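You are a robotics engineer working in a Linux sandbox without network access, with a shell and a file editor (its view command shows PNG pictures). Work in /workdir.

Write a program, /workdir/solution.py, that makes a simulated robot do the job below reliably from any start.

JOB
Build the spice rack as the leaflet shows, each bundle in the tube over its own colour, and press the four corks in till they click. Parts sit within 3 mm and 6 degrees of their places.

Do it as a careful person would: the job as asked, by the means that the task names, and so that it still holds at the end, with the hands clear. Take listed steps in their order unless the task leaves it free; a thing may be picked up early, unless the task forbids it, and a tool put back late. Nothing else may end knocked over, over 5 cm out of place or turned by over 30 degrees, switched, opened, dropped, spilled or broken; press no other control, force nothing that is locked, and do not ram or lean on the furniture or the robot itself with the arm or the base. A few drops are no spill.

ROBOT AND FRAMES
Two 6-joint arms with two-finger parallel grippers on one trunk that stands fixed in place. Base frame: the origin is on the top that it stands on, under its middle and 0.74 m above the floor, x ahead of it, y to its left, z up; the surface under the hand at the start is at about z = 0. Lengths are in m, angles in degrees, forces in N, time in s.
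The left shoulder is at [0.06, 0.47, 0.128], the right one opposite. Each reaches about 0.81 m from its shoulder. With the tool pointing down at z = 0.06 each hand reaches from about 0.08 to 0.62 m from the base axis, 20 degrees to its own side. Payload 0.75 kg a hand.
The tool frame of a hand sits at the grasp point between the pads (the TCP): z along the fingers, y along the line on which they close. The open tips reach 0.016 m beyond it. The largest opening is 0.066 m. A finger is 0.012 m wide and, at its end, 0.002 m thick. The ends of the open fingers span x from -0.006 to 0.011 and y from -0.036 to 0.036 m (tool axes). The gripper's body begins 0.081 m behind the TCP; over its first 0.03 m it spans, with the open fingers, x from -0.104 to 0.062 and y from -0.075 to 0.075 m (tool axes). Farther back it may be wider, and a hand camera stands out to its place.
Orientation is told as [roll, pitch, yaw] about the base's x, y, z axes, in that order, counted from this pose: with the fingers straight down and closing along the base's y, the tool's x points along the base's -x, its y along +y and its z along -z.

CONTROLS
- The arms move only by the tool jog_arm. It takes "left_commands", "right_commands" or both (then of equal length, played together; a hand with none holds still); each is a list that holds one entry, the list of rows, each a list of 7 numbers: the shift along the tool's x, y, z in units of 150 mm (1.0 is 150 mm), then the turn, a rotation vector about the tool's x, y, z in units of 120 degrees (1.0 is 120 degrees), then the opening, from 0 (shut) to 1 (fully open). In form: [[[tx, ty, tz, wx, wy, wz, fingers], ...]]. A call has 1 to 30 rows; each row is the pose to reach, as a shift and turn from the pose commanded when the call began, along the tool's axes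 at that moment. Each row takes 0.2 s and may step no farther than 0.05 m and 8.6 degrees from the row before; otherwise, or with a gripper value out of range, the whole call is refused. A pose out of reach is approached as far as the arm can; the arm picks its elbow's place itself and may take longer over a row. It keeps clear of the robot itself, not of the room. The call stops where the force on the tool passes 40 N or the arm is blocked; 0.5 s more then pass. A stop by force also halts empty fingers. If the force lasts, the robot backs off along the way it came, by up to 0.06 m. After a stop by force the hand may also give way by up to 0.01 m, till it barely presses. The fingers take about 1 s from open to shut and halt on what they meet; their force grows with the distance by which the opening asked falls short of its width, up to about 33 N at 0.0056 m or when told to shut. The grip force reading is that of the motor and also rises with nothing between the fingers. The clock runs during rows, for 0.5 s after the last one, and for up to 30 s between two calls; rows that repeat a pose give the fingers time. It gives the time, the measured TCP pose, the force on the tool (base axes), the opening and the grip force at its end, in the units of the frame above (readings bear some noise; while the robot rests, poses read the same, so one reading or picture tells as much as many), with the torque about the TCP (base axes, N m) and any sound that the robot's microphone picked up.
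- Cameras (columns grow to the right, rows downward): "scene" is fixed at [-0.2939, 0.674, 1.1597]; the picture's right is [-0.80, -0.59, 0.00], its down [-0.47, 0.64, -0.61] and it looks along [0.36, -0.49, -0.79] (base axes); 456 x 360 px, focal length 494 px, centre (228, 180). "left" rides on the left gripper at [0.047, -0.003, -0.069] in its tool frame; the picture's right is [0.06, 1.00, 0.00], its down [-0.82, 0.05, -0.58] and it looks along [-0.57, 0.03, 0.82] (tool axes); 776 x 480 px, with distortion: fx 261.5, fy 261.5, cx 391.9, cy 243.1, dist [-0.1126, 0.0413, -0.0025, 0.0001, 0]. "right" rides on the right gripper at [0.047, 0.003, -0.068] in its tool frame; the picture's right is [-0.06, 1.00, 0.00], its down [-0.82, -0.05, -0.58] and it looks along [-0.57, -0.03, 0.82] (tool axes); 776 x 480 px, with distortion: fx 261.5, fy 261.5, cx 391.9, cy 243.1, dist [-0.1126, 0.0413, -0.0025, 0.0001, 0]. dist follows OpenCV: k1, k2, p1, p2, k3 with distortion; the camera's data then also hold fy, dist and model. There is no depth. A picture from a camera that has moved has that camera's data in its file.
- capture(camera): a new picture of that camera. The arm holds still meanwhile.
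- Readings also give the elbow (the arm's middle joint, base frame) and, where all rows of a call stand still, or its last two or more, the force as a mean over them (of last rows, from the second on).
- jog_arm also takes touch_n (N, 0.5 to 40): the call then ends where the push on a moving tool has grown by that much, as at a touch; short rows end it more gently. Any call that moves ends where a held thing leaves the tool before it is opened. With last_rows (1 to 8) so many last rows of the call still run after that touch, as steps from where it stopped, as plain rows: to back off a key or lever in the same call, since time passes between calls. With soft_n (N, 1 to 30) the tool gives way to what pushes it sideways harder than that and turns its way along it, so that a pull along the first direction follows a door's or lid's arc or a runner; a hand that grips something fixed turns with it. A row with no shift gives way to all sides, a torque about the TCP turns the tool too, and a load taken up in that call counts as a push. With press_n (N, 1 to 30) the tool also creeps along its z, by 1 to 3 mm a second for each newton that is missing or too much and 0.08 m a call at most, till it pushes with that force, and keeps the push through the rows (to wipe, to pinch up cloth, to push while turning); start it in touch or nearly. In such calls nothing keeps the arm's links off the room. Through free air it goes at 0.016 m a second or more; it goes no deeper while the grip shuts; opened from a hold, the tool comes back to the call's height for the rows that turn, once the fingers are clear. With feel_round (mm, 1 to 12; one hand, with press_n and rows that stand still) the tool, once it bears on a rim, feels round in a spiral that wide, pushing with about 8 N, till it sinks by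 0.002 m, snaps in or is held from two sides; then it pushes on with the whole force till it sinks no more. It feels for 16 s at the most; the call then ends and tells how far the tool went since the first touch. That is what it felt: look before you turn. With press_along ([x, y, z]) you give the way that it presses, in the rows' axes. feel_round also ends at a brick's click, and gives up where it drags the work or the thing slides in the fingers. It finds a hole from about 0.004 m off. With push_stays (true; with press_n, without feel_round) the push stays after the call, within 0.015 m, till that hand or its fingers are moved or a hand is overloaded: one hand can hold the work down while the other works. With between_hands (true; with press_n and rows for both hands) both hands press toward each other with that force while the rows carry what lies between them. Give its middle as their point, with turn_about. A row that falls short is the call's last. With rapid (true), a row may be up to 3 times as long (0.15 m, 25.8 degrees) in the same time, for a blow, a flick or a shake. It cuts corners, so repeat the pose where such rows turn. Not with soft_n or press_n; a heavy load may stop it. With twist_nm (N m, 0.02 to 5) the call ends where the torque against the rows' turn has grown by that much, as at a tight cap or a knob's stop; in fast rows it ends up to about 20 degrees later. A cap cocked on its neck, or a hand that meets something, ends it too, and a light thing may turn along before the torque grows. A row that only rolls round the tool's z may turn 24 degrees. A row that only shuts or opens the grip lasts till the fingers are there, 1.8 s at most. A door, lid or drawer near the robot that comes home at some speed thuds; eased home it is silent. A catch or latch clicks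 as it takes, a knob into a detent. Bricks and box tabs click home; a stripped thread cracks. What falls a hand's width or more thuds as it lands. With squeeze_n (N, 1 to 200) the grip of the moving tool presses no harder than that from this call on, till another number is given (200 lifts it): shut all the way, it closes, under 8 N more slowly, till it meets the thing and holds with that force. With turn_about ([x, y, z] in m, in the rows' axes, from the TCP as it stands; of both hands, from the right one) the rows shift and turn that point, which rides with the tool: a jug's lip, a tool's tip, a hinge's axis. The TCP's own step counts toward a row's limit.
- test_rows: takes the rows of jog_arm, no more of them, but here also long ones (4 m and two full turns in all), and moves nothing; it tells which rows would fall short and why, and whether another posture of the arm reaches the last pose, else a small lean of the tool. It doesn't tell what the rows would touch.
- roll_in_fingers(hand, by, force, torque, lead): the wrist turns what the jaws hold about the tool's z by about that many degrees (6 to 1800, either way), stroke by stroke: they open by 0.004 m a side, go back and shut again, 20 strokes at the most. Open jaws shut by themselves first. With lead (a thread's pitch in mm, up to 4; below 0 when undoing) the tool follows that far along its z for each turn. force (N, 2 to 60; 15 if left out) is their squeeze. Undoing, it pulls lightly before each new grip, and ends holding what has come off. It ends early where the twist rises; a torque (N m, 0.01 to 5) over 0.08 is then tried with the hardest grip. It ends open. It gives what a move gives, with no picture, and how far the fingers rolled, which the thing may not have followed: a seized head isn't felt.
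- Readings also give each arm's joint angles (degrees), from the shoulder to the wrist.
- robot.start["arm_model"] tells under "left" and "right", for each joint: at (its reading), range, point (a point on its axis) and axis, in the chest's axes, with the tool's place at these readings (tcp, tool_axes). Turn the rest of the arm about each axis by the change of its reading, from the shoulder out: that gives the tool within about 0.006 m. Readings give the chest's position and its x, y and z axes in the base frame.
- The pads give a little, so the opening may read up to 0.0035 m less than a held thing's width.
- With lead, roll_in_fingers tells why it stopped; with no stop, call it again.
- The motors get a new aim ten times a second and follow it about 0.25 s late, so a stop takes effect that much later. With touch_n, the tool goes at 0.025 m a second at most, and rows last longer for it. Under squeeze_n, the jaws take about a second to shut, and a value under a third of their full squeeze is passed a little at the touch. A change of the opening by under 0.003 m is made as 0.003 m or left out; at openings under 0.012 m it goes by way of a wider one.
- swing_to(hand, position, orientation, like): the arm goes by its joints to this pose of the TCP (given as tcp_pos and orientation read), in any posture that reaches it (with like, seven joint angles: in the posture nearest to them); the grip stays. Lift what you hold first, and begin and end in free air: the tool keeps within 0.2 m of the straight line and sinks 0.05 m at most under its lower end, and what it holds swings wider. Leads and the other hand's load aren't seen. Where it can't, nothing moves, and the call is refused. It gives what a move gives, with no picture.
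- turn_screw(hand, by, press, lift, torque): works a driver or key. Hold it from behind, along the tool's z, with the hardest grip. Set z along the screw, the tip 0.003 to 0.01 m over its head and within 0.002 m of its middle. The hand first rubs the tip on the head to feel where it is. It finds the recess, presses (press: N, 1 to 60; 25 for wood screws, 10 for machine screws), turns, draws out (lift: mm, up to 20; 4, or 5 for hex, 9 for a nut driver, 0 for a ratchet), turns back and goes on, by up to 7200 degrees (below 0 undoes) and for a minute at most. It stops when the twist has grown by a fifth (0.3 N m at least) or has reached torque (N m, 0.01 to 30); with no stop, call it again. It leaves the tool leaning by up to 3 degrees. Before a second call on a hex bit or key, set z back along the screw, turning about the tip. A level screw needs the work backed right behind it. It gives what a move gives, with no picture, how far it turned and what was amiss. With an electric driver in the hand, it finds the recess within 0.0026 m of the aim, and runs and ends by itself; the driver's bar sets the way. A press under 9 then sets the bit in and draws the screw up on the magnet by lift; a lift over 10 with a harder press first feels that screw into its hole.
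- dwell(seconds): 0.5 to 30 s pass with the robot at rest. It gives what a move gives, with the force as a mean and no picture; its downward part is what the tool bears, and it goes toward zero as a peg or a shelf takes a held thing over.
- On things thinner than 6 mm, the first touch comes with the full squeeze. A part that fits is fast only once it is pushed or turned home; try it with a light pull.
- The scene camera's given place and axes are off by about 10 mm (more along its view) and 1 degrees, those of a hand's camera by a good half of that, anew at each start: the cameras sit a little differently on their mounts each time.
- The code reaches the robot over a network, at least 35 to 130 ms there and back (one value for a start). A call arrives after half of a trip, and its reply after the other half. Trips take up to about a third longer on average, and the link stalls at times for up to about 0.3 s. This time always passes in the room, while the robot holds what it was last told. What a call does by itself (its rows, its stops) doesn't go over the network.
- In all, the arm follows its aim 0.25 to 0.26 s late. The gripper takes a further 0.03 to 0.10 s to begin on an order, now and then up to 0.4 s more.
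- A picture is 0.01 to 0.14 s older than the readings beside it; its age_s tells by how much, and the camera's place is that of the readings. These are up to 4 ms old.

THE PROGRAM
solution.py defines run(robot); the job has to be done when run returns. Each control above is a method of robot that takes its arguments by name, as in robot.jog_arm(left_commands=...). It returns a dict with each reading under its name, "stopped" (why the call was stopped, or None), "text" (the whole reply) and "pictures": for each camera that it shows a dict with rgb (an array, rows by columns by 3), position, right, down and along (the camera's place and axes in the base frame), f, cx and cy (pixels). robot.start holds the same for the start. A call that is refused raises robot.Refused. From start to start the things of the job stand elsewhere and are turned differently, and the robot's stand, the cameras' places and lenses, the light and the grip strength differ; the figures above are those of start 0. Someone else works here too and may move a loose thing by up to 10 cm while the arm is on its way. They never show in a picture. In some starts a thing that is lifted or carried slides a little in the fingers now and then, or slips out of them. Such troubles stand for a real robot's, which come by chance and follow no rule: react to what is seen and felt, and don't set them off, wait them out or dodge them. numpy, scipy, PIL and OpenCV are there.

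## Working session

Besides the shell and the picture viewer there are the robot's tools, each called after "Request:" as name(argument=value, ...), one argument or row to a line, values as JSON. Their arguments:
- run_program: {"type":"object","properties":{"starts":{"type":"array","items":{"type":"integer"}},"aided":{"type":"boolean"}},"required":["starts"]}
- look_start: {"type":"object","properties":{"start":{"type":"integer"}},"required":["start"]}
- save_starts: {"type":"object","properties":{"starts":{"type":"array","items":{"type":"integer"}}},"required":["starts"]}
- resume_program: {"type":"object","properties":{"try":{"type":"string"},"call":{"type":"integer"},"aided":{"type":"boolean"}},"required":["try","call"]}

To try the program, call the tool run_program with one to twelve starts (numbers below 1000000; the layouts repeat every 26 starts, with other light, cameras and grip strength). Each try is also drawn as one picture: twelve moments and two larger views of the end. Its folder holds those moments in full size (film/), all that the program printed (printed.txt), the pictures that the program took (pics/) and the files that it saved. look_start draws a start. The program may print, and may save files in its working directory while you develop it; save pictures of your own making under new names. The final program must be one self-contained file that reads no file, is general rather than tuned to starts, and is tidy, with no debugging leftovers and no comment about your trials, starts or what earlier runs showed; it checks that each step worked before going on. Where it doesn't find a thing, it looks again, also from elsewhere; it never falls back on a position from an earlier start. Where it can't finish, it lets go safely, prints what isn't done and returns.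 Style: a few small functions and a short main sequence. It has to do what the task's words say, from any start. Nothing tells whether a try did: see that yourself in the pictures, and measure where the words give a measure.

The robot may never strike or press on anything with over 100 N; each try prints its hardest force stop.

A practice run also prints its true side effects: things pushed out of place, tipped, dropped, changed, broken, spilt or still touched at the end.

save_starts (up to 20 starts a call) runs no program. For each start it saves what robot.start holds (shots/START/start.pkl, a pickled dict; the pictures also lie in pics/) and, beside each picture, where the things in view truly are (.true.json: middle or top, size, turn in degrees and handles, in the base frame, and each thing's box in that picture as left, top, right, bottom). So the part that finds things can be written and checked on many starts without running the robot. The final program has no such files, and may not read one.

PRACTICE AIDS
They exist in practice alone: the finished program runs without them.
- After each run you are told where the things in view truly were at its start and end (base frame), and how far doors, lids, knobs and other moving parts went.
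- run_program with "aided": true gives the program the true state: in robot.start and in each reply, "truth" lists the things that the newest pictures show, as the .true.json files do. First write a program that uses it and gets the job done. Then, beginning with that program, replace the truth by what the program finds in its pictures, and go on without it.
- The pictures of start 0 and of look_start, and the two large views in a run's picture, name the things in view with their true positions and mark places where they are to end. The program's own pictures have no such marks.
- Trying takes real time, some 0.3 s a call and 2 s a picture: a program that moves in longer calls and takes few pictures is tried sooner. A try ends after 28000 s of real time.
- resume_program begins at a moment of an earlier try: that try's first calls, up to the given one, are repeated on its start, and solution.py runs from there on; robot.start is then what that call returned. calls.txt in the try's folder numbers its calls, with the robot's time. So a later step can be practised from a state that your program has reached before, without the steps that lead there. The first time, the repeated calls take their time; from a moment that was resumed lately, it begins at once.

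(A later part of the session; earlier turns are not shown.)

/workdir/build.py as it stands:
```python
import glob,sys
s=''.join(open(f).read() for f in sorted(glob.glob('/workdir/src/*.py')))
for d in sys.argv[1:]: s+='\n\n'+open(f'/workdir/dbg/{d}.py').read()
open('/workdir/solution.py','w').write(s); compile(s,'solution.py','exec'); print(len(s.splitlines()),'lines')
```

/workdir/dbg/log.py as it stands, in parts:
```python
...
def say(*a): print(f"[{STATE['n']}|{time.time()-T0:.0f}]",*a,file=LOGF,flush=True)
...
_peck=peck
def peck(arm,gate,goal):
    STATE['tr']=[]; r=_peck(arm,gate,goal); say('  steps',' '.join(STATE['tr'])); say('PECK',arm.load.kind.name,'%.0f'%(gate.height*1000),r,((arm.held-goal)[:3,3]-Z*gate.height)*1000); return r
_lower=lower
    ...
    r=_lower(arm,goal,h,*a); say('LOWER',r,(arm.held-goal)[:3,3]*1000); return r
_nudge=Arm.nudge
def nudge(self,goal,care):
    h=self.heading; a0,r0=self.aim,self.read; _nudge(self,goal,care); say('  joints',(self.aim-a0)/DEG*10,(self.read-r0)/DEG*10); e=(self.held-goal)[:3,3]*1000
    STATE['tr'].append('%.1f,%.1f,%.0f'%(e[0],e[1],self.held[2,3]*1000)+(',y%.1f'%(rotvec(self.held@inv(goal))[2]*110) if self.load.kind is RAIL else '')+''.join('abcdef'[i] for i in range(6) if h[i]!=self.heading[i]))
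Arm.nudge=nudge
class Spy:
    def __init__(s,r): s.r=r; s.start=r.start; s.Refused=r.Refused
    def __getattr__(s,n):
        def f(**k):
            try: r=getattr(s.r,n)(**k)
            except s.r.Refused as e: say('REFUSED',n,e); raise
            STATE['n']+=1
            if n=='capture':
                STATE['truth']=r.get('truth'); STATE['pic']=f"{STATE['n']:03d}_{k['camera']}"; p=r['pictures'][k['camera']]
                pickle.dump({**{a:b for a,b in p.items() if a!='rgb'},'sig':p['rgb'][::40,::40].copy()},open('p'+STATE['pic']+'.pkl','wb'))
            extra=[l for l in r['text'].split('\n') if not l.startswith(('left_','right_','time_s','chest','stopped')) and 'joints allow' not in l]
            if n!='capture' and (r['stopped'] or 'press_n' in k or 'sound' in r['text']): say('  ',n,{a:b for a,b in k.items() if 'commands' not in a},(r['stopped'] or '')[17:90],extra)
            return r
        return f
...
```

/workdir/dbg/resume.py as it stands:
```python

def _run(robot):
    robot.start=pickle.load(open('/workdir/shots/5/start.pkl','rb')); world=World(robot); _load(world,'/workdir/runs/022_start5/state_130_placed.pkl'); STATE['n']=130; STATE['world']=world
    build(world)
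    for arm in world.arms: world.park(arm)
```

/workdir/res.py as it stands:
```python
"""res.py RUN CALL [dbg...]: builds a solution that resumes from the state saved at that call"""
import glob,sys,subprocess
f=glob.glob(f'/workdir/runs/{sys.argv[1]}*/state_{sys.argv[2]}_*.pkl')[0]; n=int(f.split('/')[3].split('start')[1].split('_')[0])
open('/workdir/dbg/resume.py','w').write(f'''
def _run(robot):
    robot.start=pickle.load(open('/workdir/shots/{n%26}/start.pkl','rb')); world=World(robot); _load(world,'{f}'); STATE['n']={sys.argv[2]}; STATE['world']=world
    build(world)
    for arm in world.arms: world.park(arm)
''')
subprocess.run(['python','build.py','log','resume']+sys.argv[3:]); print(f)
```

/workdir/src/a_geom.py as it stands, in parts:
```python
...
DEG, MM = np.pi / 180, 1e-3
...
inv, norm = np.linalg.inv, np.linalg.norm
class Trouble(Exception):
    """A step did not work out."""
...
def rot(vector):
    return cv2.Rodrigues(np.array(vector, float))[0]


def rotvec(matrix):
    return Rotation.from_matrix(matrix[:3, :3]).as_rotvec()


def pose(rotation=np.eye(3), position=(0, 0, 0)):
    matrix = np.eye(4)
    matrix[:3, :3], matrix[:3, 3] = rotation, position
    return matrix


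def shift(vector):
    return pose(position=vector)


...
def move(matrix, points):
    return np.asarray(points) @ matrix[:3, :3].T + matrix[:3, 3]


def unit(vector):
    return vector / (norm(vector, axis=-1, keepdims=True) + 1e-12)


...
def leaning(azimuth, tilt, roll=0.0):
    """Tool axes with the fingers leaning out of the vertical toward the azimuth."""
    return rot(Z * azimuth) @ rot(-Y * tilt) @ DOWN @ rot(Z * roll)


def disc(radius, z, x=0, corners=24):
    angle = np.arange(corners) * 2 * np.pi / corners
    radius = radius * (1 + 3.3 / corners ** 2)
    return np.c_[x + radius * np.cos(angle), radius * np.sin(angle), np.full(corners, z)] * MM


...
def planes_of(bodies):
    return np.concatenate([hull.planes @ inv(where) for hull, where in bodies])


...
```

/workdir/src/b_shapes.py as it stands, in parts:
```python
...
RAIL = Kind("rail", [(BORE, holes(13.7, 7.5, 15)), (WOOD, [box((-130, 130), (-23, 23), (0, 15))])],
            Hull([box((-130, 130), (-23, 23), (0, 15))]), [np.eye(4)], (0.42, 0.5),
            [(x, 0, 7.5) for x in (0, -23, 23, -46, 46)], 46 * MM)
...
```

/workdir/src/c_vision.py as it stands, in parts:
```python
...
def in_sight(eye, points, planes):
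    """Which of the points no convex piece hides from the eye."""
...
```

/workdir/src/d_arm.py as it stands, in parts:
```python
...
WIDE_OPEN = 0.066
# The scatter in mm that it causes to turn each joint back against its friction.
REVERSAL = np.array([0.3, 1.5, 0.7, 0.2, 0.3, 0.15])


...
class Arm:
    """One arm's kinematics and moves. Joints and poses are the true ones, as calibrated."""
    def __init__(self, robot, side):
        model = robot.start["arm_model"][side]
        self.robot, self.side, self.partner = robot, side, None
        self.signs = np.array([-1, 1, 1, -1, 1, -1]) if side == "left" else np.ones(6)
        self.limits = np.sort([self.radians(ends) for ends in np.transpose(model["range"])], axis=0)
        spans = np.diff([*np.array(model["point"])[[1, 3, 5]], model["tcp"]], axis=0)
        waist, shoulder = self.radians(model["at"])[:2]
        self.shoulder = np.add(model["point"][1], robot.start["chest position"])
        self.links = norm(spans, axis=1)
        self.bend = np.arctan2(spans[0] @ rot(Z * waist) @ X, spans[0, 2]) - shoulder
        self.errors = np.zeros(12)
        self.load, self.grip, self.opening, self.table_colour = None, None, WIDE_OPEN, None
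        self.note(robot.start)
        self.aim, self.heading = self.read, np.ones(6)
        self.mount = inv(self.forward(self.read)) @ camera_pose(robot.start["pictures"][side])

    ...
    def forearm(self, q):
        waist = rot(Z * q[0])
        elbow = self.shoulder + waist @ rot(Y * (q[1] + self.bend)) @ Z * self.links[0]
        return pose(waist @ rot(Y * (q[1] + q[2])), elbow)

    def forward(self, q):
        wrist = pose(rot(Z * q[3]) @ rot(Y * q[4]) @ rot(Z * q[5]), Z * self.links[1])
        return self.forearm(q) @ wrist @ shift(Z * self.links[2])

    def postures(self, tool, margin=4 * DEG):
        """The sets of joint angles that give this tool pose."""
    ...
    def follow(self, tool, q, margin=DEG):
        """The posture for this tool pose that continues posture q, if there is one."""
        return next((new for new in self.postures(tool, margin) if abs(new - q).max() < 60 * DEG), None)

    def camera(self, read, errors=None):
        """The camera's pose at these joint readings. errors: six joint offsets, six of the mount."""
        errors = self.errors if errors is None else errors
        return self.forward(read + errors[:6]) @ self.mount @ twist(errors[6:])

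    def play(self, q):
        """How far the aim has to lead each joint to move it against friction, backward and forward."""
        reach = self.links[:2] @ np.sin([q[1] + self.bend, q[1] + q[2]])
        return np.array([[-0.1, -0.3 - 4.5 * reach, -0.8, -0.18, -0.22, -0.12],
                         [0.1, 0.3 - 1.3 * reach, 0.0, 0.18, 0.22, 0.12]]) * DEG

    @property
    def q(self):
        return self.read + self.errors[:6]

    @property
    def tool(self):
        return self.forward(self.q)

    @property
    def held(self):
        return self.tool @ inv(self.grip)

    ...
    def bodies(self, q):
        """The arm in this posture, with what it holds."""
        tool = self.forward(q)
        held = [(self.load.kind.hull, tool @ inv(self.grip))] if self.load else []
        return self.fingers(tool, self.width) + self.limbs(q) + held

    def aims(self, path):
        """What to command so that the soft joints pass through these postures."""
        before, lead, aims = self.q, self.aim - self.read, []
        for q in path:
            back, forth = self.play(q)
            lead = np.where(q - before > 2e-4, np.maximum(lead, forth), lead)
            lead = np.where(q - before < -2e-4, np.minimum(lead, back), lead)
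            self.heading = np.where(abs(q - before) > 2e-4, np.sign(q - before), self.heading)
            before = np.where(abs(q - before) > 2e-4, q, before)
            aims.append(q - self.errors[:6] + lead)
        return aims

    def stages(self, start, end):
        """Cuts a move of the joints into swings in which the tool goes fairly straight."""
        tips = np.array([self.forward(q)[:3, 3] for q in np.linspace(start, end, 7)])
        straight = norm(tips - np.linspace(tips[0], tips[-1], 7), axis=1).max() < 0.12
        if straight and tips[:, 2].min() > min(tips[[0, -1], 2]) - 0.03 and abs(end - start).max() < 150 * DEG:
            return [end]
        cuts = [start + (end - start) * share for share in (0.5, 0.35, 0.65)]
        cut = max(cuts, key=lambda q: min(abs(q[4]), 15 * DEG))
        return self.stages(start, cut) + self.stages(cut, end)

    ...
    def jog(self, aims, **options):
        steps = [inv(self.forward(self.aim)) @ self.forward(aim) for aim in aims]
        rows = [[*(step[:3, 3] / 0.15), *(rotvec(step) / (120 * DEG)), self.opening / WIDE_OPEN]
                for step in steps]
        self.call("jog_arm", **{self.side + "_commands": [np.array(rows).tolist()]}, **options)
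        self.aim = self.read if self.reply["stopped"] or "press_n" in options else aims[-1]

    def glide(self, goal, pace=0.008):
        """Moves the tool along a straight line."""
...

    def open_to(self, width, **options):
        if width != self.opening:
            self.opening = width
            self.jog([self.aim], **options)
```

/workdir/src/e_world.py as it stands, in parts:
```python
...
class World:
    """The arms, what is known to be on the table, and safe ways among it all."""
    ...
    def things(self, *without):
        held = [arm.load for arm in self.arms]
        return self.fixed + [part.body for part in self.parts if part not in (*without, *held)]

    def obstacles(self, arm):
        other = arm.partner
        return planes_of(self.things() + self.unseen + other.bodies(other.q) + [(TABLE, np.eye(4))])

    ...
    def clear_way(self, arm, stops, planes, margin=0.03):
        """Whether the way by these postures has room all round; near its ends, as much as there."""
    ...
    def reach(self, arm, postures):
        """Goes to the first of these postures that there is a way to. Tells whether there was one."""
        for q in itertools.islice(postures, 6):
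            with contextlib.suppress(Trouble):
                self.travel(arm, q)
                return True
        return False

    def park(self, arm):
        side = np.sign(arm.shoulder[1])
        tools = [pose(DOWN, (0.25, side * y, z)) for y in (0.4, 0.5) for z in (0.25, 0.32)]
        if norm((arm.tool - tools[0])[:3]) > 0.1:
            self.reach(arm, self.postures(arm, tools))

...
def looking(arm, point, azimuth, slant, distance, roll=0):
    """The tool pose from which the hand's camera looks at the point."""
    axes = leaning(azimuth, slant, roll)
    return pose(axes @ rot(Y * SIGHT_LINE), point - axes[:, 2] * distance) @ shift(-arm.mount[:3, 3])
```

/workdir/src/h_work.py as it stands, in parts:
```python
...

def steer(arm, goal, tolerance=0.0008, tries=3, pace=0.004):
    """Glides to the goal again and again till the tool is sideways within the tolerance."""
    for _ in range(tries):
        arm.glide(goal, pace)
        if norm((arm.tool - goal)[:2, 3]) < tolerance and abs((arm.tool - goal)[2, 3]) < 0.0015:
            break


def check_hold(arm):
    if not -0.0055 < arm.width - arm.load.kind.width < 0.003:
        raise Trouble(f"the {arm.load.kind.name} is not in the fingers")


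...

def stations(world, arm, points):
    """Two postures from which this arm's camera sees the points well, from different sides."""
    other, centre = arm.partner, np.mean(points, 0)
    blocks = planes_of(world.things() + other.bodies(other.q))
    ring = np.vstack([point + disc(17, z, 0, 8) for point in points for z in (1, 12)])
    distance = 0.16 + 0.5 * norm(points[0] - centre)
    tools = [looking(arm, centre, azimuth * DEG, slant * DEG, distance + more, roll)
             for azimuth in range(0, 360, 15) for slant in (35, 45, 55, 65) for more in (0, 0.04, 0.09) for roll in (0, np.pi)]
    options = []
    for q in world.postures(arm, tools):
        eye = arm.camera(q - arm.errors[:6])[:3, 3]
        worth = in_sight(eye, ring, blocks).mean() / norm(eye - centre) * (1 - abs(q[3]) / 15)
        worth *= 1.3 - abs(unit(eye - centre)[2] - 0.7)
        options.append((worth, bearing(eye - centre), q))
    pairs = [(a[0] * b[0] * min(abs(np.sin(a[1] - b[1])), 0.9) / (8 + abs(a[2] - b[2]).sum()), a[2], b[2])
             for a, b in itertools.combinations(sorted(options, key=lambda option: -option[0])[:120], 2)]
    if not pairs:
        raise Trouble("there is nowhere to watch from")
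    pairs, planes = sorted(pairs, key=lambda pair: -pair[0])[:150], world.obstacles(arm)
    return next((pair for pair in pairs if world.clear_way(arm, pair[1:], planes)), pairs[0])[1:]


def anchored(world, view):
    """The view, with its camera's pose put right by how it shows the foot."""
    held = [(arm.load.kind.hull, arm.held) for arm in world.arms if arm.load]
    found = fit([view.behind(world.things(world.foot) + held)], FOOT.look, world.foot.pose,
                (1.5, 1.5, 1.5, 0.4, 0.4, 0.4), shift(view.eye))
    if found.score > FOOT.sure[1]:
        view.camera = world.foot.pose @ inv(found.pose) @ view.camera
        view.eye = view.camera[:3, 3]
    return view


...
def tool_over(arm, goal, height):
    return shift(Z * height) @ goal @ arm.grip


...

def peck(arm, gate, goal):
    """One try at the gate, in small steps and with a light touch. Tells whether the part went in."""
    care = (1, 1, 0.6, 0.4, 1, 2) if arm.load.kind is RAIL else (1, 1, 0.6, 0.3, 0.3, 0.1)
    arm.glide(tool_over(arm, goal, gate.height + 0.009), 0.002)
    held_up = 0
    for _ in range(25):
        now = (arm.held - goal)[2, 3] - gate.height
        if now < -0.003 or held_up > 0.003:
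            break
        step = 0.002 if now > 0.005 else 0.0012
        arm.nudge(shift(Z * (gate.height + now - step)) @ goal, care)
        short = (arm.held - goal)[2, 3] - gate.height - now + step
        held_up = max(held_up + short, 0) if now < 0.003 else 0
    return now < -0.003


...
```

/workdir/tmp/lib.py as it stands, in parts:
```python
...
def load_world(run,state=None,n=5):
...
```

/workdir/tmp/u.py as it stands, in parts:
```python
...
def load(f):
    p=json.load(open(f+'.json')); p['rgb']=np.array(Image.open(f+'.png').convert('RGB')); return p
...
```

```bash
cd /workdir; python - <<'EOF'
s=open('src/d_arm.py').read()
s=s.replace('''    def open_to(''','''    def stir(self, goal, radius, care):
        """Moves the held part to its goal in small circles, which the stiff shoulder takes no part in."""
        def spot(q):
            off = inv(goal) @ self.forward(q) @ inv(self.grip)
            return np.r_[off[:3, 3], rotvec(off) * MM / DEG] * care

        end = self.follow(goal @ self.grip, self.q)
        slopes = np.transpose([(spot(end + tiny) - spot(end)) * 1e5 for tiny in np.eye(6) / 1e5])
        sideways = np.linalg.pinv(slopes * (1, 0, 1, 1, 1, 1), 1e-3)[:, :2]
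        angles, sizes = np.arange(30) * 2 * np.pi / 7, np.r_[0.5, np.ones(25), 0.7, 0.4, 0, 0] * radius
        circles = (sideways @ (sizes * [np.cos(angles), np.sin(angles)])).T
        shares = np.r_[0.15, 0.3, np.linspace(0.4, 1, 28)][:, None]
        self.jog(self.aims(self.q + (end - self.q) * shares + circles))

    def open_to(''')
open('src/d_arm.py','w').write(s)
EOF
cat > dbg/peck.py <<'EOF'
G=np.random.default_rng(1); RES={}
def peck(arm,gate,goal):
    Arm.glide=_glide; STATE['quiet']=1
    care=np.array((1,1,1,.4,1,2) if arm.load.kind is RAIL else (1,1,1,.3,.3,.1))
    while True:
        k=STATE['k']=STATE.get('k',-1)+1; r=RADII[k%len(RADII)]
        if k>=TRIALS: say('RESULT',RES); raise SystemExit
        o=np.r_[G.normal(0,.0005,2),0]; g=shift(o)@goal
        for h in(.008,.005): arm.glide(tool_over(arm,g,gate.height+h),.002)
        a=((arm.held-goal)[:3,3]-Z*gate.height)*1000
        if r: arm.stir(shift(Z*(gate.height-.004))@g,r*MM,care)
        else: arm.glide(tool_over(arm,g,gate.height-.004),.002)
        b=((arm.held-goal)[:3,3]-Z*gate.height)*1000; ok=b[2]<-2.2; RES[r]=RES.get(r,'')+'01'[int(ok)]
        say('TRY',r,o[:2]*1000,a,b,ok)
        if not ok: return False
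        arm.glide(tool_over(arm,goal,gate.height+.016),.004)
_mh=measure_held
def measure_held(world,arm,views):
    a=arm.held; _mh(world,arm,views); say('   tip shift',(arm.held-a)[:3,3]*1000,rotvec(arm.held@inv(a))/DEG)
import builtins
_pg=pass_gate
def pass_gate(*a):
    while True:
        try: return _pg(*a)
        except Trouble as e:
            if 'go in' not in str(e): raise
RADII=[0,1.5,2.5]; TRIALS=36
EOF
python res.py 022 130 peck
```

```text
1384 lines
/workdir/runs/022_start5/state_130_placed.pkl
```

Request:
resume_program(
  try="022_start5",
  call=130,
)

```text
start 5: the program ran to its end; ended at 633 s after 271 calls; force stops 0; side effects: rack post2 is still touched; picture: runs/026_start5/film.png
truly, at the start (base frame, m): basalt foot middle [0.298, -0.024, 0.017], turned -90.0 degrees; rack post middle [0.222, 0.263, 0.011], turned 19.0 degrees; rack post middle [0.231, -0.408, 0.011], turned -127.0 degrees; rack rail middle [0.328, 0.302, 0.008], turned 78.0 degrees; spice tube middle [0.215, -0.28, 0.013], turned 90.0 degrees; spice tube middle [0.215, -0.24, 0.013], turned 90.0 degrees; spice tube middle [0.2, -0.191, 0.013], turned 92.0 degrees; spice tube middle [0.395, -0.28, 0.013], turned 90.0 degrees; vanilla bundle middle [0.194, -0.326, 0.008], turned 82.0 degrees; cinnamon bundle middle [0.378, -0.2, 0.008], turned 91.0 degrees; lemongrass bundle middle [0.385, -0.236, 0.008], turned 88.0 degrees; vetiver bundle middle [0.384, -0.334, 0.008], turned 85.0 degrees; tube cork middle [0.32, -0.427, 0.013], turned 164.0 degrees; tube cork middle [0.49, -0.339, 0.013], turned 28.0 degrees; tube cork middle [0.404, 0.051, 0.013], turned 105.0 degrees; tube cork middle [0.213, 0.012, 0.013], turned -54.0 degrees
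truly, at the end (base frame, m): basalt foot middle [0.298, -0.024, 0.017], turned -90.0 degrees; rack post middle [0.297, 0.086, 0.063], turned 23.0 degrees; rack post middle [0.299, -0.132, 0.098], turned -10.0 degrees; rack rail middle [0.328, 0.302, 0.008], turned 78.0 degrees; spice tube middle [0.215, -0.28, 0.013], turned 90.0 degrees; spice tube middle [0.215, -0.24, 0.013], turned 90.0 degrees; spice tube middle [0.2, -0.191, 0.013], turned 92.0 degrees; spice tube middle [0.395, -0.28, 0.013], turned 90.0 degrees; vanilla bundle middle [0.194, -0.326, 0.008], turned 82.0 degrees; cinnamon bundle middle [0.378, -0.2, 0.008], turned 91.0 degrees; lemongrass bundle middle [0.385, -0.236, 0.008], turned 88.0 degrees; vetiver bundle middle [0.384, -0.334, 0.008], turned 85.0 degrees; tube cork middle [0.32, -0.427, 0.013], turned 164.0 degrees; tube cork middle [0.49, -0.339, 0.013], turned 28.0 degrees; tube cork middle [0.404, 0.051, 0.013], turned 105.0 degrees; tube cork middle [0.213, 0.012, 0.013], turned -54.0 degrees
```

```bash
cd /workdir; grep "TRY\|RESULT\|tip shift\|Error\|eyes" runs/026_start5/log.txt | sed 's/^[^ ]* //;s/  */ /g' | cut -c1-260 | head -70
```

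```text
eyes [array([ 1.9, 161.9, 123.2]), array([ 82.1, 142.6, 124.4])]
 tip shift [-0.1 -0.7 -2.7] [-0.4 -0.1 0.1]
TRY 0 [0.2 0.4] [-0.7 1.5 4.2] [ 1.3 0.7 -0.3] False
 tip shift [-1.4 0.3 0.6] [0.2 1.1 0. ]
TRY 1.5 [ 0.2 -0.7] [ 1.7 -1.3 6.2] [-0.1 0. -5.5] True
TRY 2.5 [0.5 0.2] [-0. 0.6 4.3] [-0.4 0.2 -5.9] True
TRY 0 [-0.3 0.3] [-1. 0.2 4. ] [ 1.7 0.7 -0.4] False
 tip shift [-1.9 -0.7 -0.2] [-0.3 1.5 -0.1]
TRY 1.5 [0.2 0.1] [-0. 1.7 4.9] [0.5 1.9 0.3] False
 tip shift [-1.4 0.1 -0.1] [ 0. 1.3 -0.1]
TRY 2.5 [0. 0.3] [ 1.1 -0. 4.2] [0.6 1.4 0. ] False
 tip shift [-1. 0.5 -0.2] [0.3 0.6 0. ]
TRY 0 [-0.4 -0.1] [-0.2 1. 7.4] [-0.3 2.2 -0.1] False
 tip shift [-0.1 -0.1 0.9] [ 0. 0.1 -0.1]
TRY 1.5 [-0.2 0.3] [-0.1 -0.7 4.1] [0.7 1.8 0.7] False
 tip shift [-1. 0.1 0.1] [-0.1 0.9 -0.1]
TRY 2.5 [ 0. -0.1] [0.2 0.5 5.1] [-0.3 0.2 -4. ] True
TRY 0 [-0.4 -0.1] [-0.4 0.4 4.1] [0.3 0.9 0.4] False
 tip shift [ 0.2 -0.4 -0.4] [ 0.1 -0.2 -0. ]
TRY 1.5 [ 0. -0.1] [ 0.3 -0.2 3.8] [ 0.1 -0.2 -6. ] True
TRY 2.5 [0.6 0.5] [0.6 0.9 4.3] [ 0. -0.1 -5.4] True
TRY 0 [-1.4 -0.9] [-2.5 -0.3 4.1] [-0.8 -0.8 0.3] False
 tip shift [-1.3 0.3 -0.4] [ 0.3 0.7 -0.2]
TRY 1.5 [-0.1 -0.2] [-0. -0.2 4.4] [-0.8 0.2 -5.4] True
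TRY 2.5 [0.1 0.1] [0. 0. 4.7] [-0.7 0.1 -3.7] True
TRY 0 [ 1.1 -0.6] [ 1.4 -0.7 4.1] [ 1.4 -1.4 -0. ] False
 tip shift [ 0. -0.3 0.9] [-0.2 0. 0. ]
TRY 1.5 [-0.2 1. ] [-0.8 2.9 4.6] [-0.2 3.8 0.8] False
 tip shift [ 0.2 -0.5 -0.3] [-0.6 -0.1 -0.1]
TRY 2.5 [0.3 0.3] [-0.8 0.9 3.9] [1. 2.1 0.2] False
 tip shift [-2. 0.4 0.2] [0.2 1.4 0. ]
TRY 0 [-0.3 -0.8] [-0.3 0. 5.9] [ 0.6 0.6 -0.3] False
eyes [array([ 66.2, 114.1, 101.5]), array([ 0.5, 174.1, 184.1])]
 tip shift [-0.6 -0.6 -0.2] [-0.8 0.7 -0.2]
TRY 1.5 [0.1 0.1] [ 0.6 -1.1 4.1] [ 0.4 -0.3 -5.9] True
TRY 2.5 [-0.6 -0.3] [-0.5 1.6 5.8] [-0.3 2.1 -0.2] False
 tip shift [-1.4 1.2 0.4] [-0.2 1. 0.2]
TRY 0 [-0. -0.5] [-0.3 -0.6 5. ] [ 0.2 0. -0.9] False
 tip shift [-0.3 -1.3 -0.3] [ 0.2 0.2 -0.2]
TRY 1.5 [-0. 0.] [-0.1 2.7 6. ] [-0.4 3.6 -0.3] False
 tip shift [-0.6 0.4 0.1] [ 0.1 0.4 -0. ]
TRY 2.5 [ 0. -0.3] [-0.1 0.2 6. ] [-0.6 -0.4 -6.4] True
TRY 0 [0.3 0.4] [-0.6 1.1 4.4] [ 0.1 3.8 -0.1] False
 tip shift [-0.5 -0.4 0.3] [-0.2 0.5 -0.1]
TRY 1.5 [ 0.2 -0.4] [0.4 0.6 3.3] [0.3 3.1 0.2] False
 tip shift [ 0.4 0.5 -0.1] [ 0.3 -0.3 0.1]
TRY 2.5 [ 0.4 -0.3] [ 0.5 -0. 4.9] [-0. -0. -6.1] True
TRY 0 [ 0.4 -0.5] [-0.2 -0.6 5. ] [1.7 1. 0. ] False
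 tip shift [-0.7 -0.5 0. ] [-0.1 0.5 -0.2]
TRY 1.5 [ 0.5 -0. ] [1. 0.6 3.8] [ 0.3 3.3 -0. ] False
 tip shift [ 0. 0.2 -0.6] [ 0. -0.1 0.1]
TRY 2.5 [-0.6 -0.2] [-0.6 3.1 4.3] [-1.1 3.2 -0.8] False
 tip shift [-0.7 0.4 0.8] [0.3 0.6 0. ]
TRY 0 [0. 0.1] [0. 0.1 4.2] [1.1 1.6 2.3] False
 tip shift [-0.5 -0.4 -2.4] [-0.3 0.6 0. ]
TRY 1.5 [-0.5 -0.6] [-0.6 0.5 5.2] [-0.2 1.7 -0. ] False
 tip shift [ 0.4 0.6 -0.1] [ 0.3 -0.4 0. ]
TRY 2.5 [ 0.1 -0.2] [-0.7 0.9 3.3] [-1.4 0. -5.6] True
TRY 0 [0.1 0.4] [0.2 0.1 4. ] [-0.3 0.1 -0.8] False
 tip shift [ 0.7 -0.5 0. ] [-0.5 -0.4 0. ]
TRY 1.5 [-0.8 0.1] [-0.6 -0.1 4.5] [-0.6 2.8 -0.4] False
eyes [array([ 66.2, 114.1, 101.5]), array([ 0.5, 174.1, 184.1])]
 tip shift [-1. -0.1 0.2] [0.1 0.8 0. ]
TRY 2.5 [ 0.6 -0.1] [ 0.4 -1.3 4.3] [-0.6 -0.4 -6.2] True
RESULT {0: '000000000000', 1.5: '100110100000', 2.5: '101110011011'}
```

```bash
cd /workdir; cat > dbg/bands.py <<'EOF'
def _run(robot):
    world=World(robot); g=np.random.default_rng(3); D=[]
    for arm in world.arms:
        world.park(arm.partner); s=np.sign(arm.shoulder[1]); n=0
        while n<32:
            tool=pose(leaning(g.uniform(-np.pi,np.pi),g.uniform(0,100)*DEG,g.choice([0,np.pi])+g.normal(0,.2)),(g.uniform(.2,.44),s*g.uniform(-.12,.3),g.uniform(.14,.28)))
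            qs=[q for q in world.postures(arm,[tool]) if abs(q[4])>22*DEG and abs(q[3])<100*DEG and (q>arm.limits[0]+.12).all() and (q<arm.limits[1]-.12).all()]
            if not qs or not world.reach(arm,qs[:1]): continue
            n+=1; way=g.choice([-1,1],6); base=arm.aim
            for k in(1,-1,1,-1):
                before=arm.read; goal=base+way*k*np.array([.6,1.8,1.2,1,1,1])*DEG
                try: arm.jog(list(np.linspace(arm.aim,goal,6)[1:]))
                except robot.Refused: break
                D.append((arm.side,before,arm.read,arm.aim,way*k))
    pickle.dump(D,open('bands.pkl','wb'))
EOF
python build.py log bands
```

```text
1365 lines
```

Request:
run_program(
  starts=[5,8],
  aided=true,
)

```text
start 5: the program ran to its end; ended at 614 s after 358 calls; force stops 0; side effects: none; picture: runs/027_start5/film.png
truly, at the start (base frame, m): basalt foot middle [0.298, -0.024, 0.017], turned -90.0 degrees; rack post middle [0.222, 0.263, 0.011], turned 19.0 degrees; rack post middle [0.231, -0.408, 0.011], turned -127.0 degrees; rack rail middle [0.328, 0.302, 0.008], turned 78.0 degrees; spice tube middle [0.215, -0.28, 0.013], turned 90.0 degrees; spice tube middle [0.215, -0.24, 0.013], turned 90.0 degrees; spice tube middle [0.2, -0.191, 0.013], turned 92.0 degrees; spice tube middle [0.395, -0.28, 0.013], turned 90.0 degrees; vanilla bundle middle [0.194, -0.326, 0.008], turned 82.0 degrees; cinnamon bundle middle [0.378, -0.2, 0.008], turned 91.0 degrees; lemongrass bundle middle [0.385, -0.236, 0.008], turned 88.0 degrees; vetiver bundle middle [0.384, -0.334, 0.008], turned 85.0 degrees; tube cork middle [0.32, -0.427, 0.013], turned 164.0 degrees; tube cork middle [0.49, -0.339, 0.013], turned 28.0 degrees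; tube cork middle [0.404, 0.051, 0.013], turned 105.0 degrees; tube cork middle [0.213, 0.012, 0.013], turned -54.0 degrees
truly, at the end (base frame, m): basalt foot middle [0.298, -0.024, 0.017], turned -90.0 degrees; rack post middle [0.222, 0.263, 0.011], turned 19.0 degrees; rack post middle [0.231, -0.408, 0.011], turned -127.0 degrees; rack rail middle [0.328, 0.302, 0.008], turned 78.0 degrees; spice tube middle [0.215, -0.28, 0.013], turned 90.0 degrees; spice tube middle [0.215, -0.24, 0.013], turned 90.0 degrees; spice tube middle [0.2, -0.191, 0.013], turned 92.0 degrees; spice tube middle [0.395, -0.28, 0.013], turned 90.0 degrees; vanilla bundle middle [0.194, -0.326, 0.008], turned 82.0 degrees; cinnamon bundle middle [0.378, -0.2, 0.008], turned 91.0 degrees; lemongrass bundle middle [0.385, -0.236, 0.008], turned 88.0 degrees; vetiver bundle middle [0.384, -0.334, 0.008], turned 85.0 degrees; tube cork middle [0.32, -0.427, 0.013], turned 164.0 degrees; tube cork middle [0.49, -0.339, 0.013], turned 28.0 degrees; tube cork middle [0.404, 0.051, 0.013], turned 105.0 degrees; tube cork middle [0.213, 0.012, 0.013], turned -54.0 degrees

start 8: the program ran to its end; ended at 610 s after 358 calls; force stops 0; side effects: none; picture: runs/027_start8/film.png
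truly, at the start (base frame, m): basalt foot middle [0.381, -0.024, 0.017], turned -75.0 degrees; rack post middle [0.362, 0.303, 0.011], turned -20.0 degrees; rack post middle [0.279, -0.419, 0.011], turned 120.0 degrees; rack rail middle [0.224, 0.07, 0.008], turned -106.0 degrees; spice tube middle [0.217, -0.285, 0.013], turned 91.0 degrees; spice tube middle [0.265, -0.24, 0.013], turned 90.0 degrees; spice tube middle [0.241, -0.194, 0.013], turned 89.0 degrees; spice tube middle [0.443, -0.288, 0.013], turned 91.0 degrees; vanilla bundle middle [0.201, -0.341, 0.008], turned 105.0 degrees; cinnamon bundle middle [0.435, -0.19, 0.008], turned 90.0 degrees; lemongrass bundle middle [0.436, -0.231, 0.008], turned 94.0 degrees; vetiver bundle middle [0.415, -0.33, 0.008], turned 90.0 degrees; tube cork middle [0.511, -0.392, 0.013], turned 63.0 degrees; tube cork middle [0.553, -0.287, 0.013], turned -90.0 degrees; tube cork middle [0.392, 0.174, 0.013], turned -143.0 degrees; tube cork middle [0.336, 0.178, 0.013], turned 24.0 degrees
truly, at the end (base frame, m): basalt foot middle [0.381, -0.024, 0.017], turned -75.0 degrees; rack post middle [0.362, 0.303, 0.011], turned -20.0 degrees; rack post middle [0.279, -0.419, 0.011], turned 120.0 degrees; rack rail middle [0.224, 0.07, 0.008], turned -106.0 degrees; spice tube middle [0.217, -0.285, 0.013], turned 91.0 degrees; spice tube middle [0.265, -0.24, 0.013], turned 90.0 degrees; spice tube middle [0.241, -0.194, 0.013], turned 89.0 degrees; spice tube middle [0.443, -0.288, 0.013], turned 91.0 degrees; vanilla bundle middle [0.201, -0.341, 0.008], turned 105.0 degrees; cinnamon bundle middle [0.435, -0.19, 0.008], turned 90.0 degrees; lemongrass bundle middle [0.436, -0.231, 0.008], turned 94.0 degrees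; vetiver bundle middle [0.415, -0.33, 0.008], turned 90.0 degrees; tube cork middle [0.511, -0.392, 0.013], turned 63.0 degrees; tube cork middle [0.553, -0.287, 0.013], turned -90.0 degrees; tube cork middle [0.392, 0.174, 0.013], turned -143.0 degrees; tube cork middle [0.336, 0.178, 0.013], turned 24.0 degrees
```

```bash
cd /workdir/tmp; cat > b1.py <<'EOF'
from lib import *
w=load_world('018',92)
def levers(arm,q):
    T=arm.forward(q); F=arm.forearm(q); W=move(F,Z*arm.links[1]); 
    Rw=rot(Z*q[0]); ax=[Z,Rw@Y,Rw@Y,F[:3,2],F[:3,:3]@rot(Z*q[3])@Y,T[:3,2]]
    segs=[F[:3,3]-arm.shoulder,W-F[:3,3],T[:3,3]-W,T[:3,0]*.03]
    return np.array([[np.cross(s,-Z)@a for s in segs] for a in ax])
for st in (5,8):
    D=pickle.load(open(f'../runs/027_start{st}/bands.pkl','rb'))
    for arm in w.arms:
        d=[x for i,x in enumerate(D) if x[0]==arm.side]
        print('start',st,arm.side,len(d))
        for j in range(6):
            r=[x for x in d if (x[2][j]-x[1][j])*x[4][j]>.3*DEG]
            y=np.array([(x[3]-x[2])[j]/DEG for x in r]); s=np.array([x[4][j] for x in r]); L=np.array([levers(arm,x[2])[j] for x in r])
            old=np.array([arm.play(x[2])[(x[4][j]+1)//2,j]/DEG for x in r])
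            cols={0:[],1:[0,1,2],2:[1,2],3:[2],4:[2],5:[3]}[j]
            A=np.c_[np.ones(len(s)),s,L[:,cols],L[:,cols]*s[:,None]*(np.sign(L[:,cols]) if j>2 else 1)]
            c=np.linalg.lstsq(A,y,rcond=None)[0]
            print(j,len(r),'old rms %.2f new %.2f'%(np.sqrt(np.mean((y-old)**2)),np.std(y-A@c)),c)
EOF
python b1.py
```

```text
start 5 left 128
0 117 old rms 0.14 new 0.12 [-0.01  0.17]
1 118 old rms 0.23 new 0.20 [-0.25  0.26 -3.1  -1.6  -1.14  1.7   1.77  0.33]
2 119 old rms 0.33 new 0.32 [ 0.1   0.25 -1.76  0.24  0.37  0.22]
3 127 old rms 0.29 new 0.20 [-0.02  0.11 -2.16  0.83]
4 124 old rms 0.26 new 0.23 [ 0.02  0.27 -1.19  0.04]
5 125 old rms 0.23 new 0.22 [0.02 0.16 4.85 3.66]
start 5 right 128
0 120 old rms 0.14 new 0.13 [-0.01  0.13]
1 108 old rms 0.18 new 0.16 [ 0.13  0.38 -3.37 -2.96 -0.63  1.43  1.58 -0.22]
2 118 old rms 0.29 new 0.26 [ 0.22  0.14 -1.93 -0.82  0.75  0.44]
3 126 old rms 0.30 new 0.20 [ 0.01  0.19 -2.18 -0.01]
4 121 old rms 0.19 new 0.17 [-0.01  0.25 -1.07  0.33]
5 127 old rms 0.26 new 0.25 [-0.02  0.18 -5.49 -7.41]
start 8 left 128
0 121 old rms 0.17 new 0.15 [0.   0.16]
1 118 old rms 0.27 new 0.16 [ 0.    0.59 -3.41 -2.65 -0.73  1.34  1.37  0.13]
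2 119 old rms 0.23 new 0.20 [-0.1   0.6  -0.75 -0.46 -0.66 -0.04]
3 122 old rms 0.33 new 0.23 [ 0.01  0.07 -2.47  0.93]
4 126 old rms 0.24 new 0.22 [-0.02  0.21 -1.11 -0.09]
5 125 old rms 0.27 new 0.26 [0.01 0.15 8.38 4.39]
start 8 right 128
0 119 old rms 0.13 new 0.12 [-0.01  0.14]
1 113 old rms 0.21 new 0.19 [ 0.    0.33 -3.12 -2.58 -0.5   1.72  1.35  0.69]
2 114 old rms 0.31 new 0.29 [ 0.13  0.47 -1.82 -0.68  0.08  0.07]
3 126 old rms 0.31 new 0.17 [ 0.02  0.17 -2.42  0.37]
4 125 old rms 0.22 new 0.20 [ 0.01  0.21 -0.97  0.45]
5 126 old rms 0.22 new 0.21 [ 0.    0.18 -2.65  3.  ]
```

```bash
cd /workdir/tmp; cat >> b1.py <<'EOF'
print()
ALL=[]
for st in (5,8):
    D=pickle.load(open(f'../runs/027_start{st}/bands.pkl','rb'))
    for x in D:
        arm=w.arms[x[0]=='right']; ALL.append((arm,x,levers(arm,x[2]),st))
model=np.zeros((len(ALL),6))
for j in range(6):
    ok=np.array([(x[2][j]-x[1][j])*x[4][j]>.3*DEG for _,x,_,_ in ALL])
    y=np.array([(x[3]-x[2])[j]/DEG for _,x,_,_ in ALL]); s=np.array([x[4][j] for _,x,_,_ in ALL]); L=np.array([l[j] for _,_,l,_ in ALL])
    g={0:np.zeros(len(y)),1:L[:,0]+.75*L[:,1]+.25*L[:,2],2:L[:,1]+.4*L[:,2],3:L[:,2],4:L[:,2],5:np.zeros(len(y))}[j]
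    A=np.c_[s,g,abs(g)*s]; c=np.linalg.lstsq(A[ok],y[ok],rcond=None)[0]; model[:,j]=A@c; print(j,c,'%.2f'%np.std((y-A@c)[ok]),'mean %.2f'%np.mean((y-A@c)[ok]))
R=[]
for (arm,x,l,st),m in zip(ALL,model):
    a=arm.forward(x[2]); b=arm.forward(x[3]-m*DEG); R.append(np.r_[(a-b)[:3,3]*1000,rotvec(a@inv(b))/DEG])
R=np.array(R); print('cart sd',R.std(0),'mean',R.mean(0)); R4=R.reshape(-1,4,6)
for k in(1,2,3): print('lag',k,np.array([np.corrcoef(R4[:,:-k,i].ravel(),R4[:,k:,i].ravel())[0,1] for i in range(6)]))
print('kurt',((R/R.std(0))**4).mean(0))
print(R[:16].T)
EOF
python b1.py | tail -18
```

```text
0 [0.15 0.   0.  ] 0.13 mean -0.00
1 [ 0.46 -3.36  1.64] 0.20 mean -0.00
2 [ 0.37 -1.23  0.13] 0.28 mean 0.00
3 [ 0.13 -2.31  0.56] 0.20 mean 0.01
4 [ 0.24 -1.09  0.15] 0.21 mean 0.00
5 [0.17 0.   0.  ] 0.24 mean -0.00
cart sd [0.74 0.71 1.33 0.17 0.15 0.13] mean [-0.   -0.    0.12  0.01 -0.    0.01]
lag 1 [ 0.07 -0.04 -0.07 -0.25 -0.22 -0.16]
lag 2 [0.18 0.02 0.08 0.34 0.33 0.22]
lag 3 [-0.19 -0.25 -0.1  -0.21 -0.17  0.02]
kurt [ 3.12  2.91 13.64  3.92  3.07  2.68]
[[-0.59  1.02 -0.5  -0.88 -0.83  0.2  -0.73 -0.19  0.26 -0.31 -0.43 -0.61 -0.68  0.12  0.02 -0.68]
 [ 0.1   1.03  0.32 -0.07  0.09 -1.34  0.47  0.85 -0.26  0.03  0.73  0.53 -0.23  0.58 -0.53 -0.02]
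 [ 2.47  0.13  0.31 -1.77  1.51 -0.13  0.39  1.25  0.96  0.17  0.02  1.06  0.24  0.32  0.35  0.11]
 [-0.23  0.06 -0.    0.18  0.08 -0.06 -0.18 -0.11 -0.13  0.07 -0.11  0.07  0.07 -0.2   0.07 -0.1 ]
 [-0.37 -0.02 -0.07 -0.18 -0.05  0.09 -0.1  -0.11  0.05 -0.01 -0.04 -0.   -0.25  0.03 -0.09 -0.21]
 [ 0.05 -0.02 -0.21 -0.02  0.11  0.06 -0.03  0.04  0.08  0.11 -0.01 -0.19  0.21  0.    0.02 -0.08]]
```

```bash
cd /workdir; python - <<'EOF'
s=open('src/d_arm.py').read()
s=s.replace("# The scatter in mm that it causes to turn each joint back against its friction.\nREVERSAL = np.array([0.3, 1.5, 0.7, 0.2, 0.3, 0.15])\n",
'''# For each joint: how much the upper arm, forearm and hand weigh on it; and in degrees its
# friction, its further friction for each metre of that lever, and its sag for each metre.
BURDEN = np.array([[0, 0, 0], [1, 0.75, 0.25], [0, 1, 0.4], [0, 0, 1], [0, 0, 1], [0, 0, 0]])
FRICTION, LOAD_FRICTION, SAG = np.array([[0.15, 0.46, 0.37, 0.13, 0.24, 0.17],
                                         [0, 1.64, 0.13, 0.56, 0.15, 0],
                                         [0, 3.36, 1.23, 2.31, 1.09, 0]]) * DEG
''')
s=s.replace("self.aim, self.heading = self.read, np.ones(6)","self.aim, self.trim = self.read, 0")
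a=s.index('    def play('); b=s.index('    @property\n    def q(')
s=s[:a]+'''    def command(self, q, way):
        """The aim that brings the soft joints to q, each coming forward (way 1) or back (-1)."""
        fore, tool = self.forearm(q), self.forward(q)
        links = [fore[:3, 3] - self.shoulder, fore[:3, 2] * self.links[1], tool[:3, 2] * self.links[2]]
        axes = [Z, fore[:3, 1], fore[:3, 1], fore[:3, 2], fore[:3, :3] @ rot(Z * q[3]) @ Y, tool[:3, 2]]
        lever = (np.cross(Z, BURDEN @ links) * axes).sum(1)
        return q - self.errors[:6] + self.trim + way * (FRICTION + LOAD_FRICTION * abs(lever)) - SAG * lever

'''+s[b:]
a=s.index('    def aims('); b=s.index('    def stages(')
s=s[:a]+'''    def aims(self, path):
        """What to command so that the joints pass through these postures."""
        steps = np.diff([self.q, *path], axis=0) / (0.06 * DEG)
        ways = itertools.accumulate(steps, lambda way, step: np.clip(way + step, -1, 1), initial=0)
        return [self.command(q, way) for q, way in zip(path, list(ways)[1:])]

'''+s[b:]
s=s.replace('''        back, forth = self.play(q)
        self.heading = np.where(q > self.q, 1, -1)
        aim = q - self.errors[:6] + np.where(q > self.q, forth, back)
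''','''        self.trim = 0
        aim = self.aims([q])[0]
''')
a=s.index('    def nudge('); b=s.index('    def open_to(')
s=s[:a]+'''    def steer(self, goal, tolerance=0.0012, tries=3, pace=0.004):
        """Glides through free air to the goal, again and again till the tool is close to it."""
        for _ in range(tries):
            self.glide(goal, pace)
            self.trim = self.trim + 0.3 * (self.follow(goal, self.q) - self.q)
            if norm((self.tool - goal)[:3, 3] * (1, 1, 0.5)) < tolerance:
                break

    def stir(self, goal, radius):
        """Takes the held part to its goal in small criss-cross strokes, which spare the stiff shoulder."""
        def spot(q):
            off = inv(goal) @ self.forward(q) @ inv(self.grip)
            return np.r_[off[:3, 3], rotvec(off) * norm(self.load.kind.hull.skin[:, :2], axis=1).max()]

        end, rows = self.follow(goal @ self.grip, self.q), np.arange(1, 31)
        slopes = np.transpose([(spot(end + tiny) - spot(end)) * 1e5 for tiny in np.eye(6) / 1e5])
        sideways = np.linalg.pinv(slopes * (1, 0, 1, 1, 1, 1), 1e-3)[:, :2]
        strokes = radius * np.sin(rows * np.pi / 3) * [np.cos(rows * np.pi / 14), np.sin(rows * np.pi / 14)]
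        shares = np.interp(rows, (0, 3, 30), (0, 0.45, 1))[:, None]
        self.jog(self.aims(self.q + (end - self.q) * shares + (sideways @ strokes).T))

'''+s[b:]
open('src/d_arm.py','w').write(s)

s=open('src/h_work.py').read()
a=s.index('def steer('); b=s.index('def check_hold')
s=s[:a]+s[b:]
s=s.replace("steer(arm, ","arm.steer(")
a=s.index('def peck('); b=s.index('def pass_gate')
s=s[:a]+'''def peck(arm, gate, goal):
    """One try at the gate, with a light touch. Tells whether the part went in."""
    arm.steer(tool_over(arm, goal, gate.height + 0.005), tries=2)
    arm.stir(shift(Z * (gate.height - 0.004)) @ goal, 0.0035)
    return (arm.held - goal)[2, 3] < gate.height - 0.0022


'''+s[b:]
open('src/h_work.py','w').write(s)
s=open('dbg/log.py').read()
a=s.index('_nudge=Arm.nudge'); b=s.index('class Spy:')
s=s[:a]+s[b:]
s=s.replace("STATE['tr']=[]; r=_peck(arm,gate,goal); say('  steps',' '.join(STATE['tr'])); say(","r=_peck(arm,gate,goal); say(")
open('dbg/log.py','w').write(s)
s=open('dbg/peck.py').read()
s=s.replace("for h in(.008,.005): arm.glide(tool_over(arm,g,gate.height+h),.002)","arm.steer(tool_over(arm,g,gate.height+.005),tries=2)").replace("r*MM,care)","r*MM)").replace("RADII=[0,1.5,2.5]","RADII=[0,2.5,4]")
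open('dbg/peck.py','w').write(s)
EOF
cd tmp; python - <<'EOF'
from lib import *
w=load_world('018',92)
D=pickle.load(open('../runs/027_start5/bands.pkl','rb'))
R=[]
for x in D:
    arm=w.arms[x[0]=='right']; arm.errors=np.zeros(12); R.append((arm.command(x[2],x[4])-x[3])/DEG)
print(np.mean(R,0),np.std(R,0))
EOF
```

```text
[ 0.   -0.02 -0.    0.01 -0.01  0.  ] [0.13 0.2  0.3  0.21 0.2  0.24]
```

```bash
cd /workdir; python - <<'EOF'
s=open('src/h_work.py').read()
a=s.index('def stations('); b=s.index('def anchored')
s=s[:a]+'''def stations(world, arm, points):
    """Two postures from which this arm's camera sees the points well, from different sides."""
    def clarity(q):
        ray = arm.camera(q - arm.errors[:6])[:3, 3] - centre
        seen = in_sight(centre + ray, ring, blocks).mean()
        return seen / norm(ray) ** 0.5 * (1 - abs(q[3]) / 15) * (1.3 - abs(unit(ray)[2] - 0.65))

    def worth(pair):
        (a, azimuth_a), (b, azimuth_b) = pair
        apart = min(abs(np.sin((azimuth_a - azimuth_b) * DEG)), 0.9)
        return scores[a.tobytes()] * scores[b.tobytes()] * apart / (10 + abs(a - b).sum())

    other, centre, options, scores = arm.partner, np.mean(points, 0), [], {}
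    blocks = planes_of(world.things() + other.bodies(other.q))
    ring = np.vstack([point + disc(17, z, 0, 8) for point in points for z in (1, 12)])
    distance = 0.15 + 0.5 * norm(points[0] - centre)
    for azimuth in range(0, 360, 15):
        tools = [looking(arm, centre, azimuth * DEG, slant * DEG, distance + more, roll)
                 for slant in (35, 45, 55, 65) for more in (0, 0.04, 0.09, 0.15) for roll in (0, np.pi)]
        postures = list(world.postures(arm, tools))
        scores.update((q.tobytes(), clarity(q)) for q in postures)
        options += [(q, azimuth) for q in sorted(postures, key=lambda q: -scores[q.tobytes()])[:4]]
    pairs = [(a, b) for (a, _), (b, _) in sorted(itertools.combinations(options, 2), key=worth, reverse=True)]
    if not pairs:
        raise Trouble("there is nowhere to watch from")
    planes = world.obstacles(arm)
    return next((pair for pair in pairs[:25] if world.clear_way(arm, pair, planes)), pairs[0])


'''+s[b:]
open('src/h_work.py','w').write(s)
EOF
python res.py 022 130 peck
```

```text
1357 lines
/workdir/runs/022_start5/state_130_placed.pkl
```

Request:
resume_program(
  try="022_start5",
  call=130,
)

```text
start 5: the program ran to its end; ended at 550 s after 172 calls; force stops 0; side effects: rack post2 is still touched; picture: runs/028_start5/film.png
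truly, at the start (base frame, m): basalt foot middle [0.298, -0.024, 0.017], turned -90.0 degrees; rack post middle [0.222, 0.263, 0.011], turned 19.0 degrees; rack post middle [0.231, -0.408, 0.011], turned -127.0 degrees; rack rail middle [0.328, 0.302, 0.008], turned 78.0 degrees; spice tube middle [0.215, -0.28, 0.013], turned 90.0 degrees; spice tube middle [0.215, -0.24, 0.013], turned 90.0 degrees; spice tube middle [0.2, -0.191, 0.013], turned 92.0 degrees; spice tube middle [0.395, -0.28, 0.013], turned 90.0 degrees; vanilla bundle middle [0.194, -0.326, 0.008], turned 82.0 degrees; cinnamon bundle middle [0.378, -0.2, 0.008], turned 91.0 degrees; lemongrass bundle middle [0.385, -0.236, 0.008], turned 88.0 degrees; vetiver bundle middle [0.384, -0.334, 0.008], turned 85.0 degrees; tube cork middle [0.32, -0.427, 0.013], turned 164.0 degrees; tube cork middle [0.49, -0.339, 0.013], turned 28.0 degrees; tube cork middle [0.404, 0.051, 0.013], turned 105.0 degrees; tube cork middle [0.213, 0.012, 0.013], turned -54.0 degrees
truly, at the end (base frame, m): basalt foot middle [0.298, -0.024, 0.017], turned -90.0 degrees; rack post middle [0.297, 0.086, 0.063], turned 23.0 degrees; rack post middle [0.299, -0.134, 0.1], turned 13.0 degrees; rack rail middle [0.328, 0.302, 0.008], turned 78.0 degrees; spice tube middle [0.215, -0.28, 0.013], turned 90.0 degrees; spice tube middle [0.215, -0.24, 0.013], turned 90.0 degrees; spice tube middle [0.2, -0.191, 0.013], turned 92.0 degrees; spice tube middle [0.395, -0.28, 0.013], turned 90.0 degrees; vanilla bundle middle [0.194, -0.326, 0.008], turned 82.0 degrees; cinnamon bundle middle [0.378, -0.2, 0.008], turned 91.0 degrees; lemongrass bundle middle [0.385, -0.236, 0.008], turned 88.0 degrees; vetiver bundle middle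 [0.384, -0.334, 0.008], turned 85.0 degrees; tube cork middle [0.32, -0.427, 0.013], turned 164.0 degrees; tube cork middle [0.49, -0.339, 0.013], turned 28.0 degrees; tube cork middle [0.404, 0.051, 0.013], turned 105.0 degrees; tube cork middle [0.213, 0.012, 0.013], turned -54.0 degrees
```

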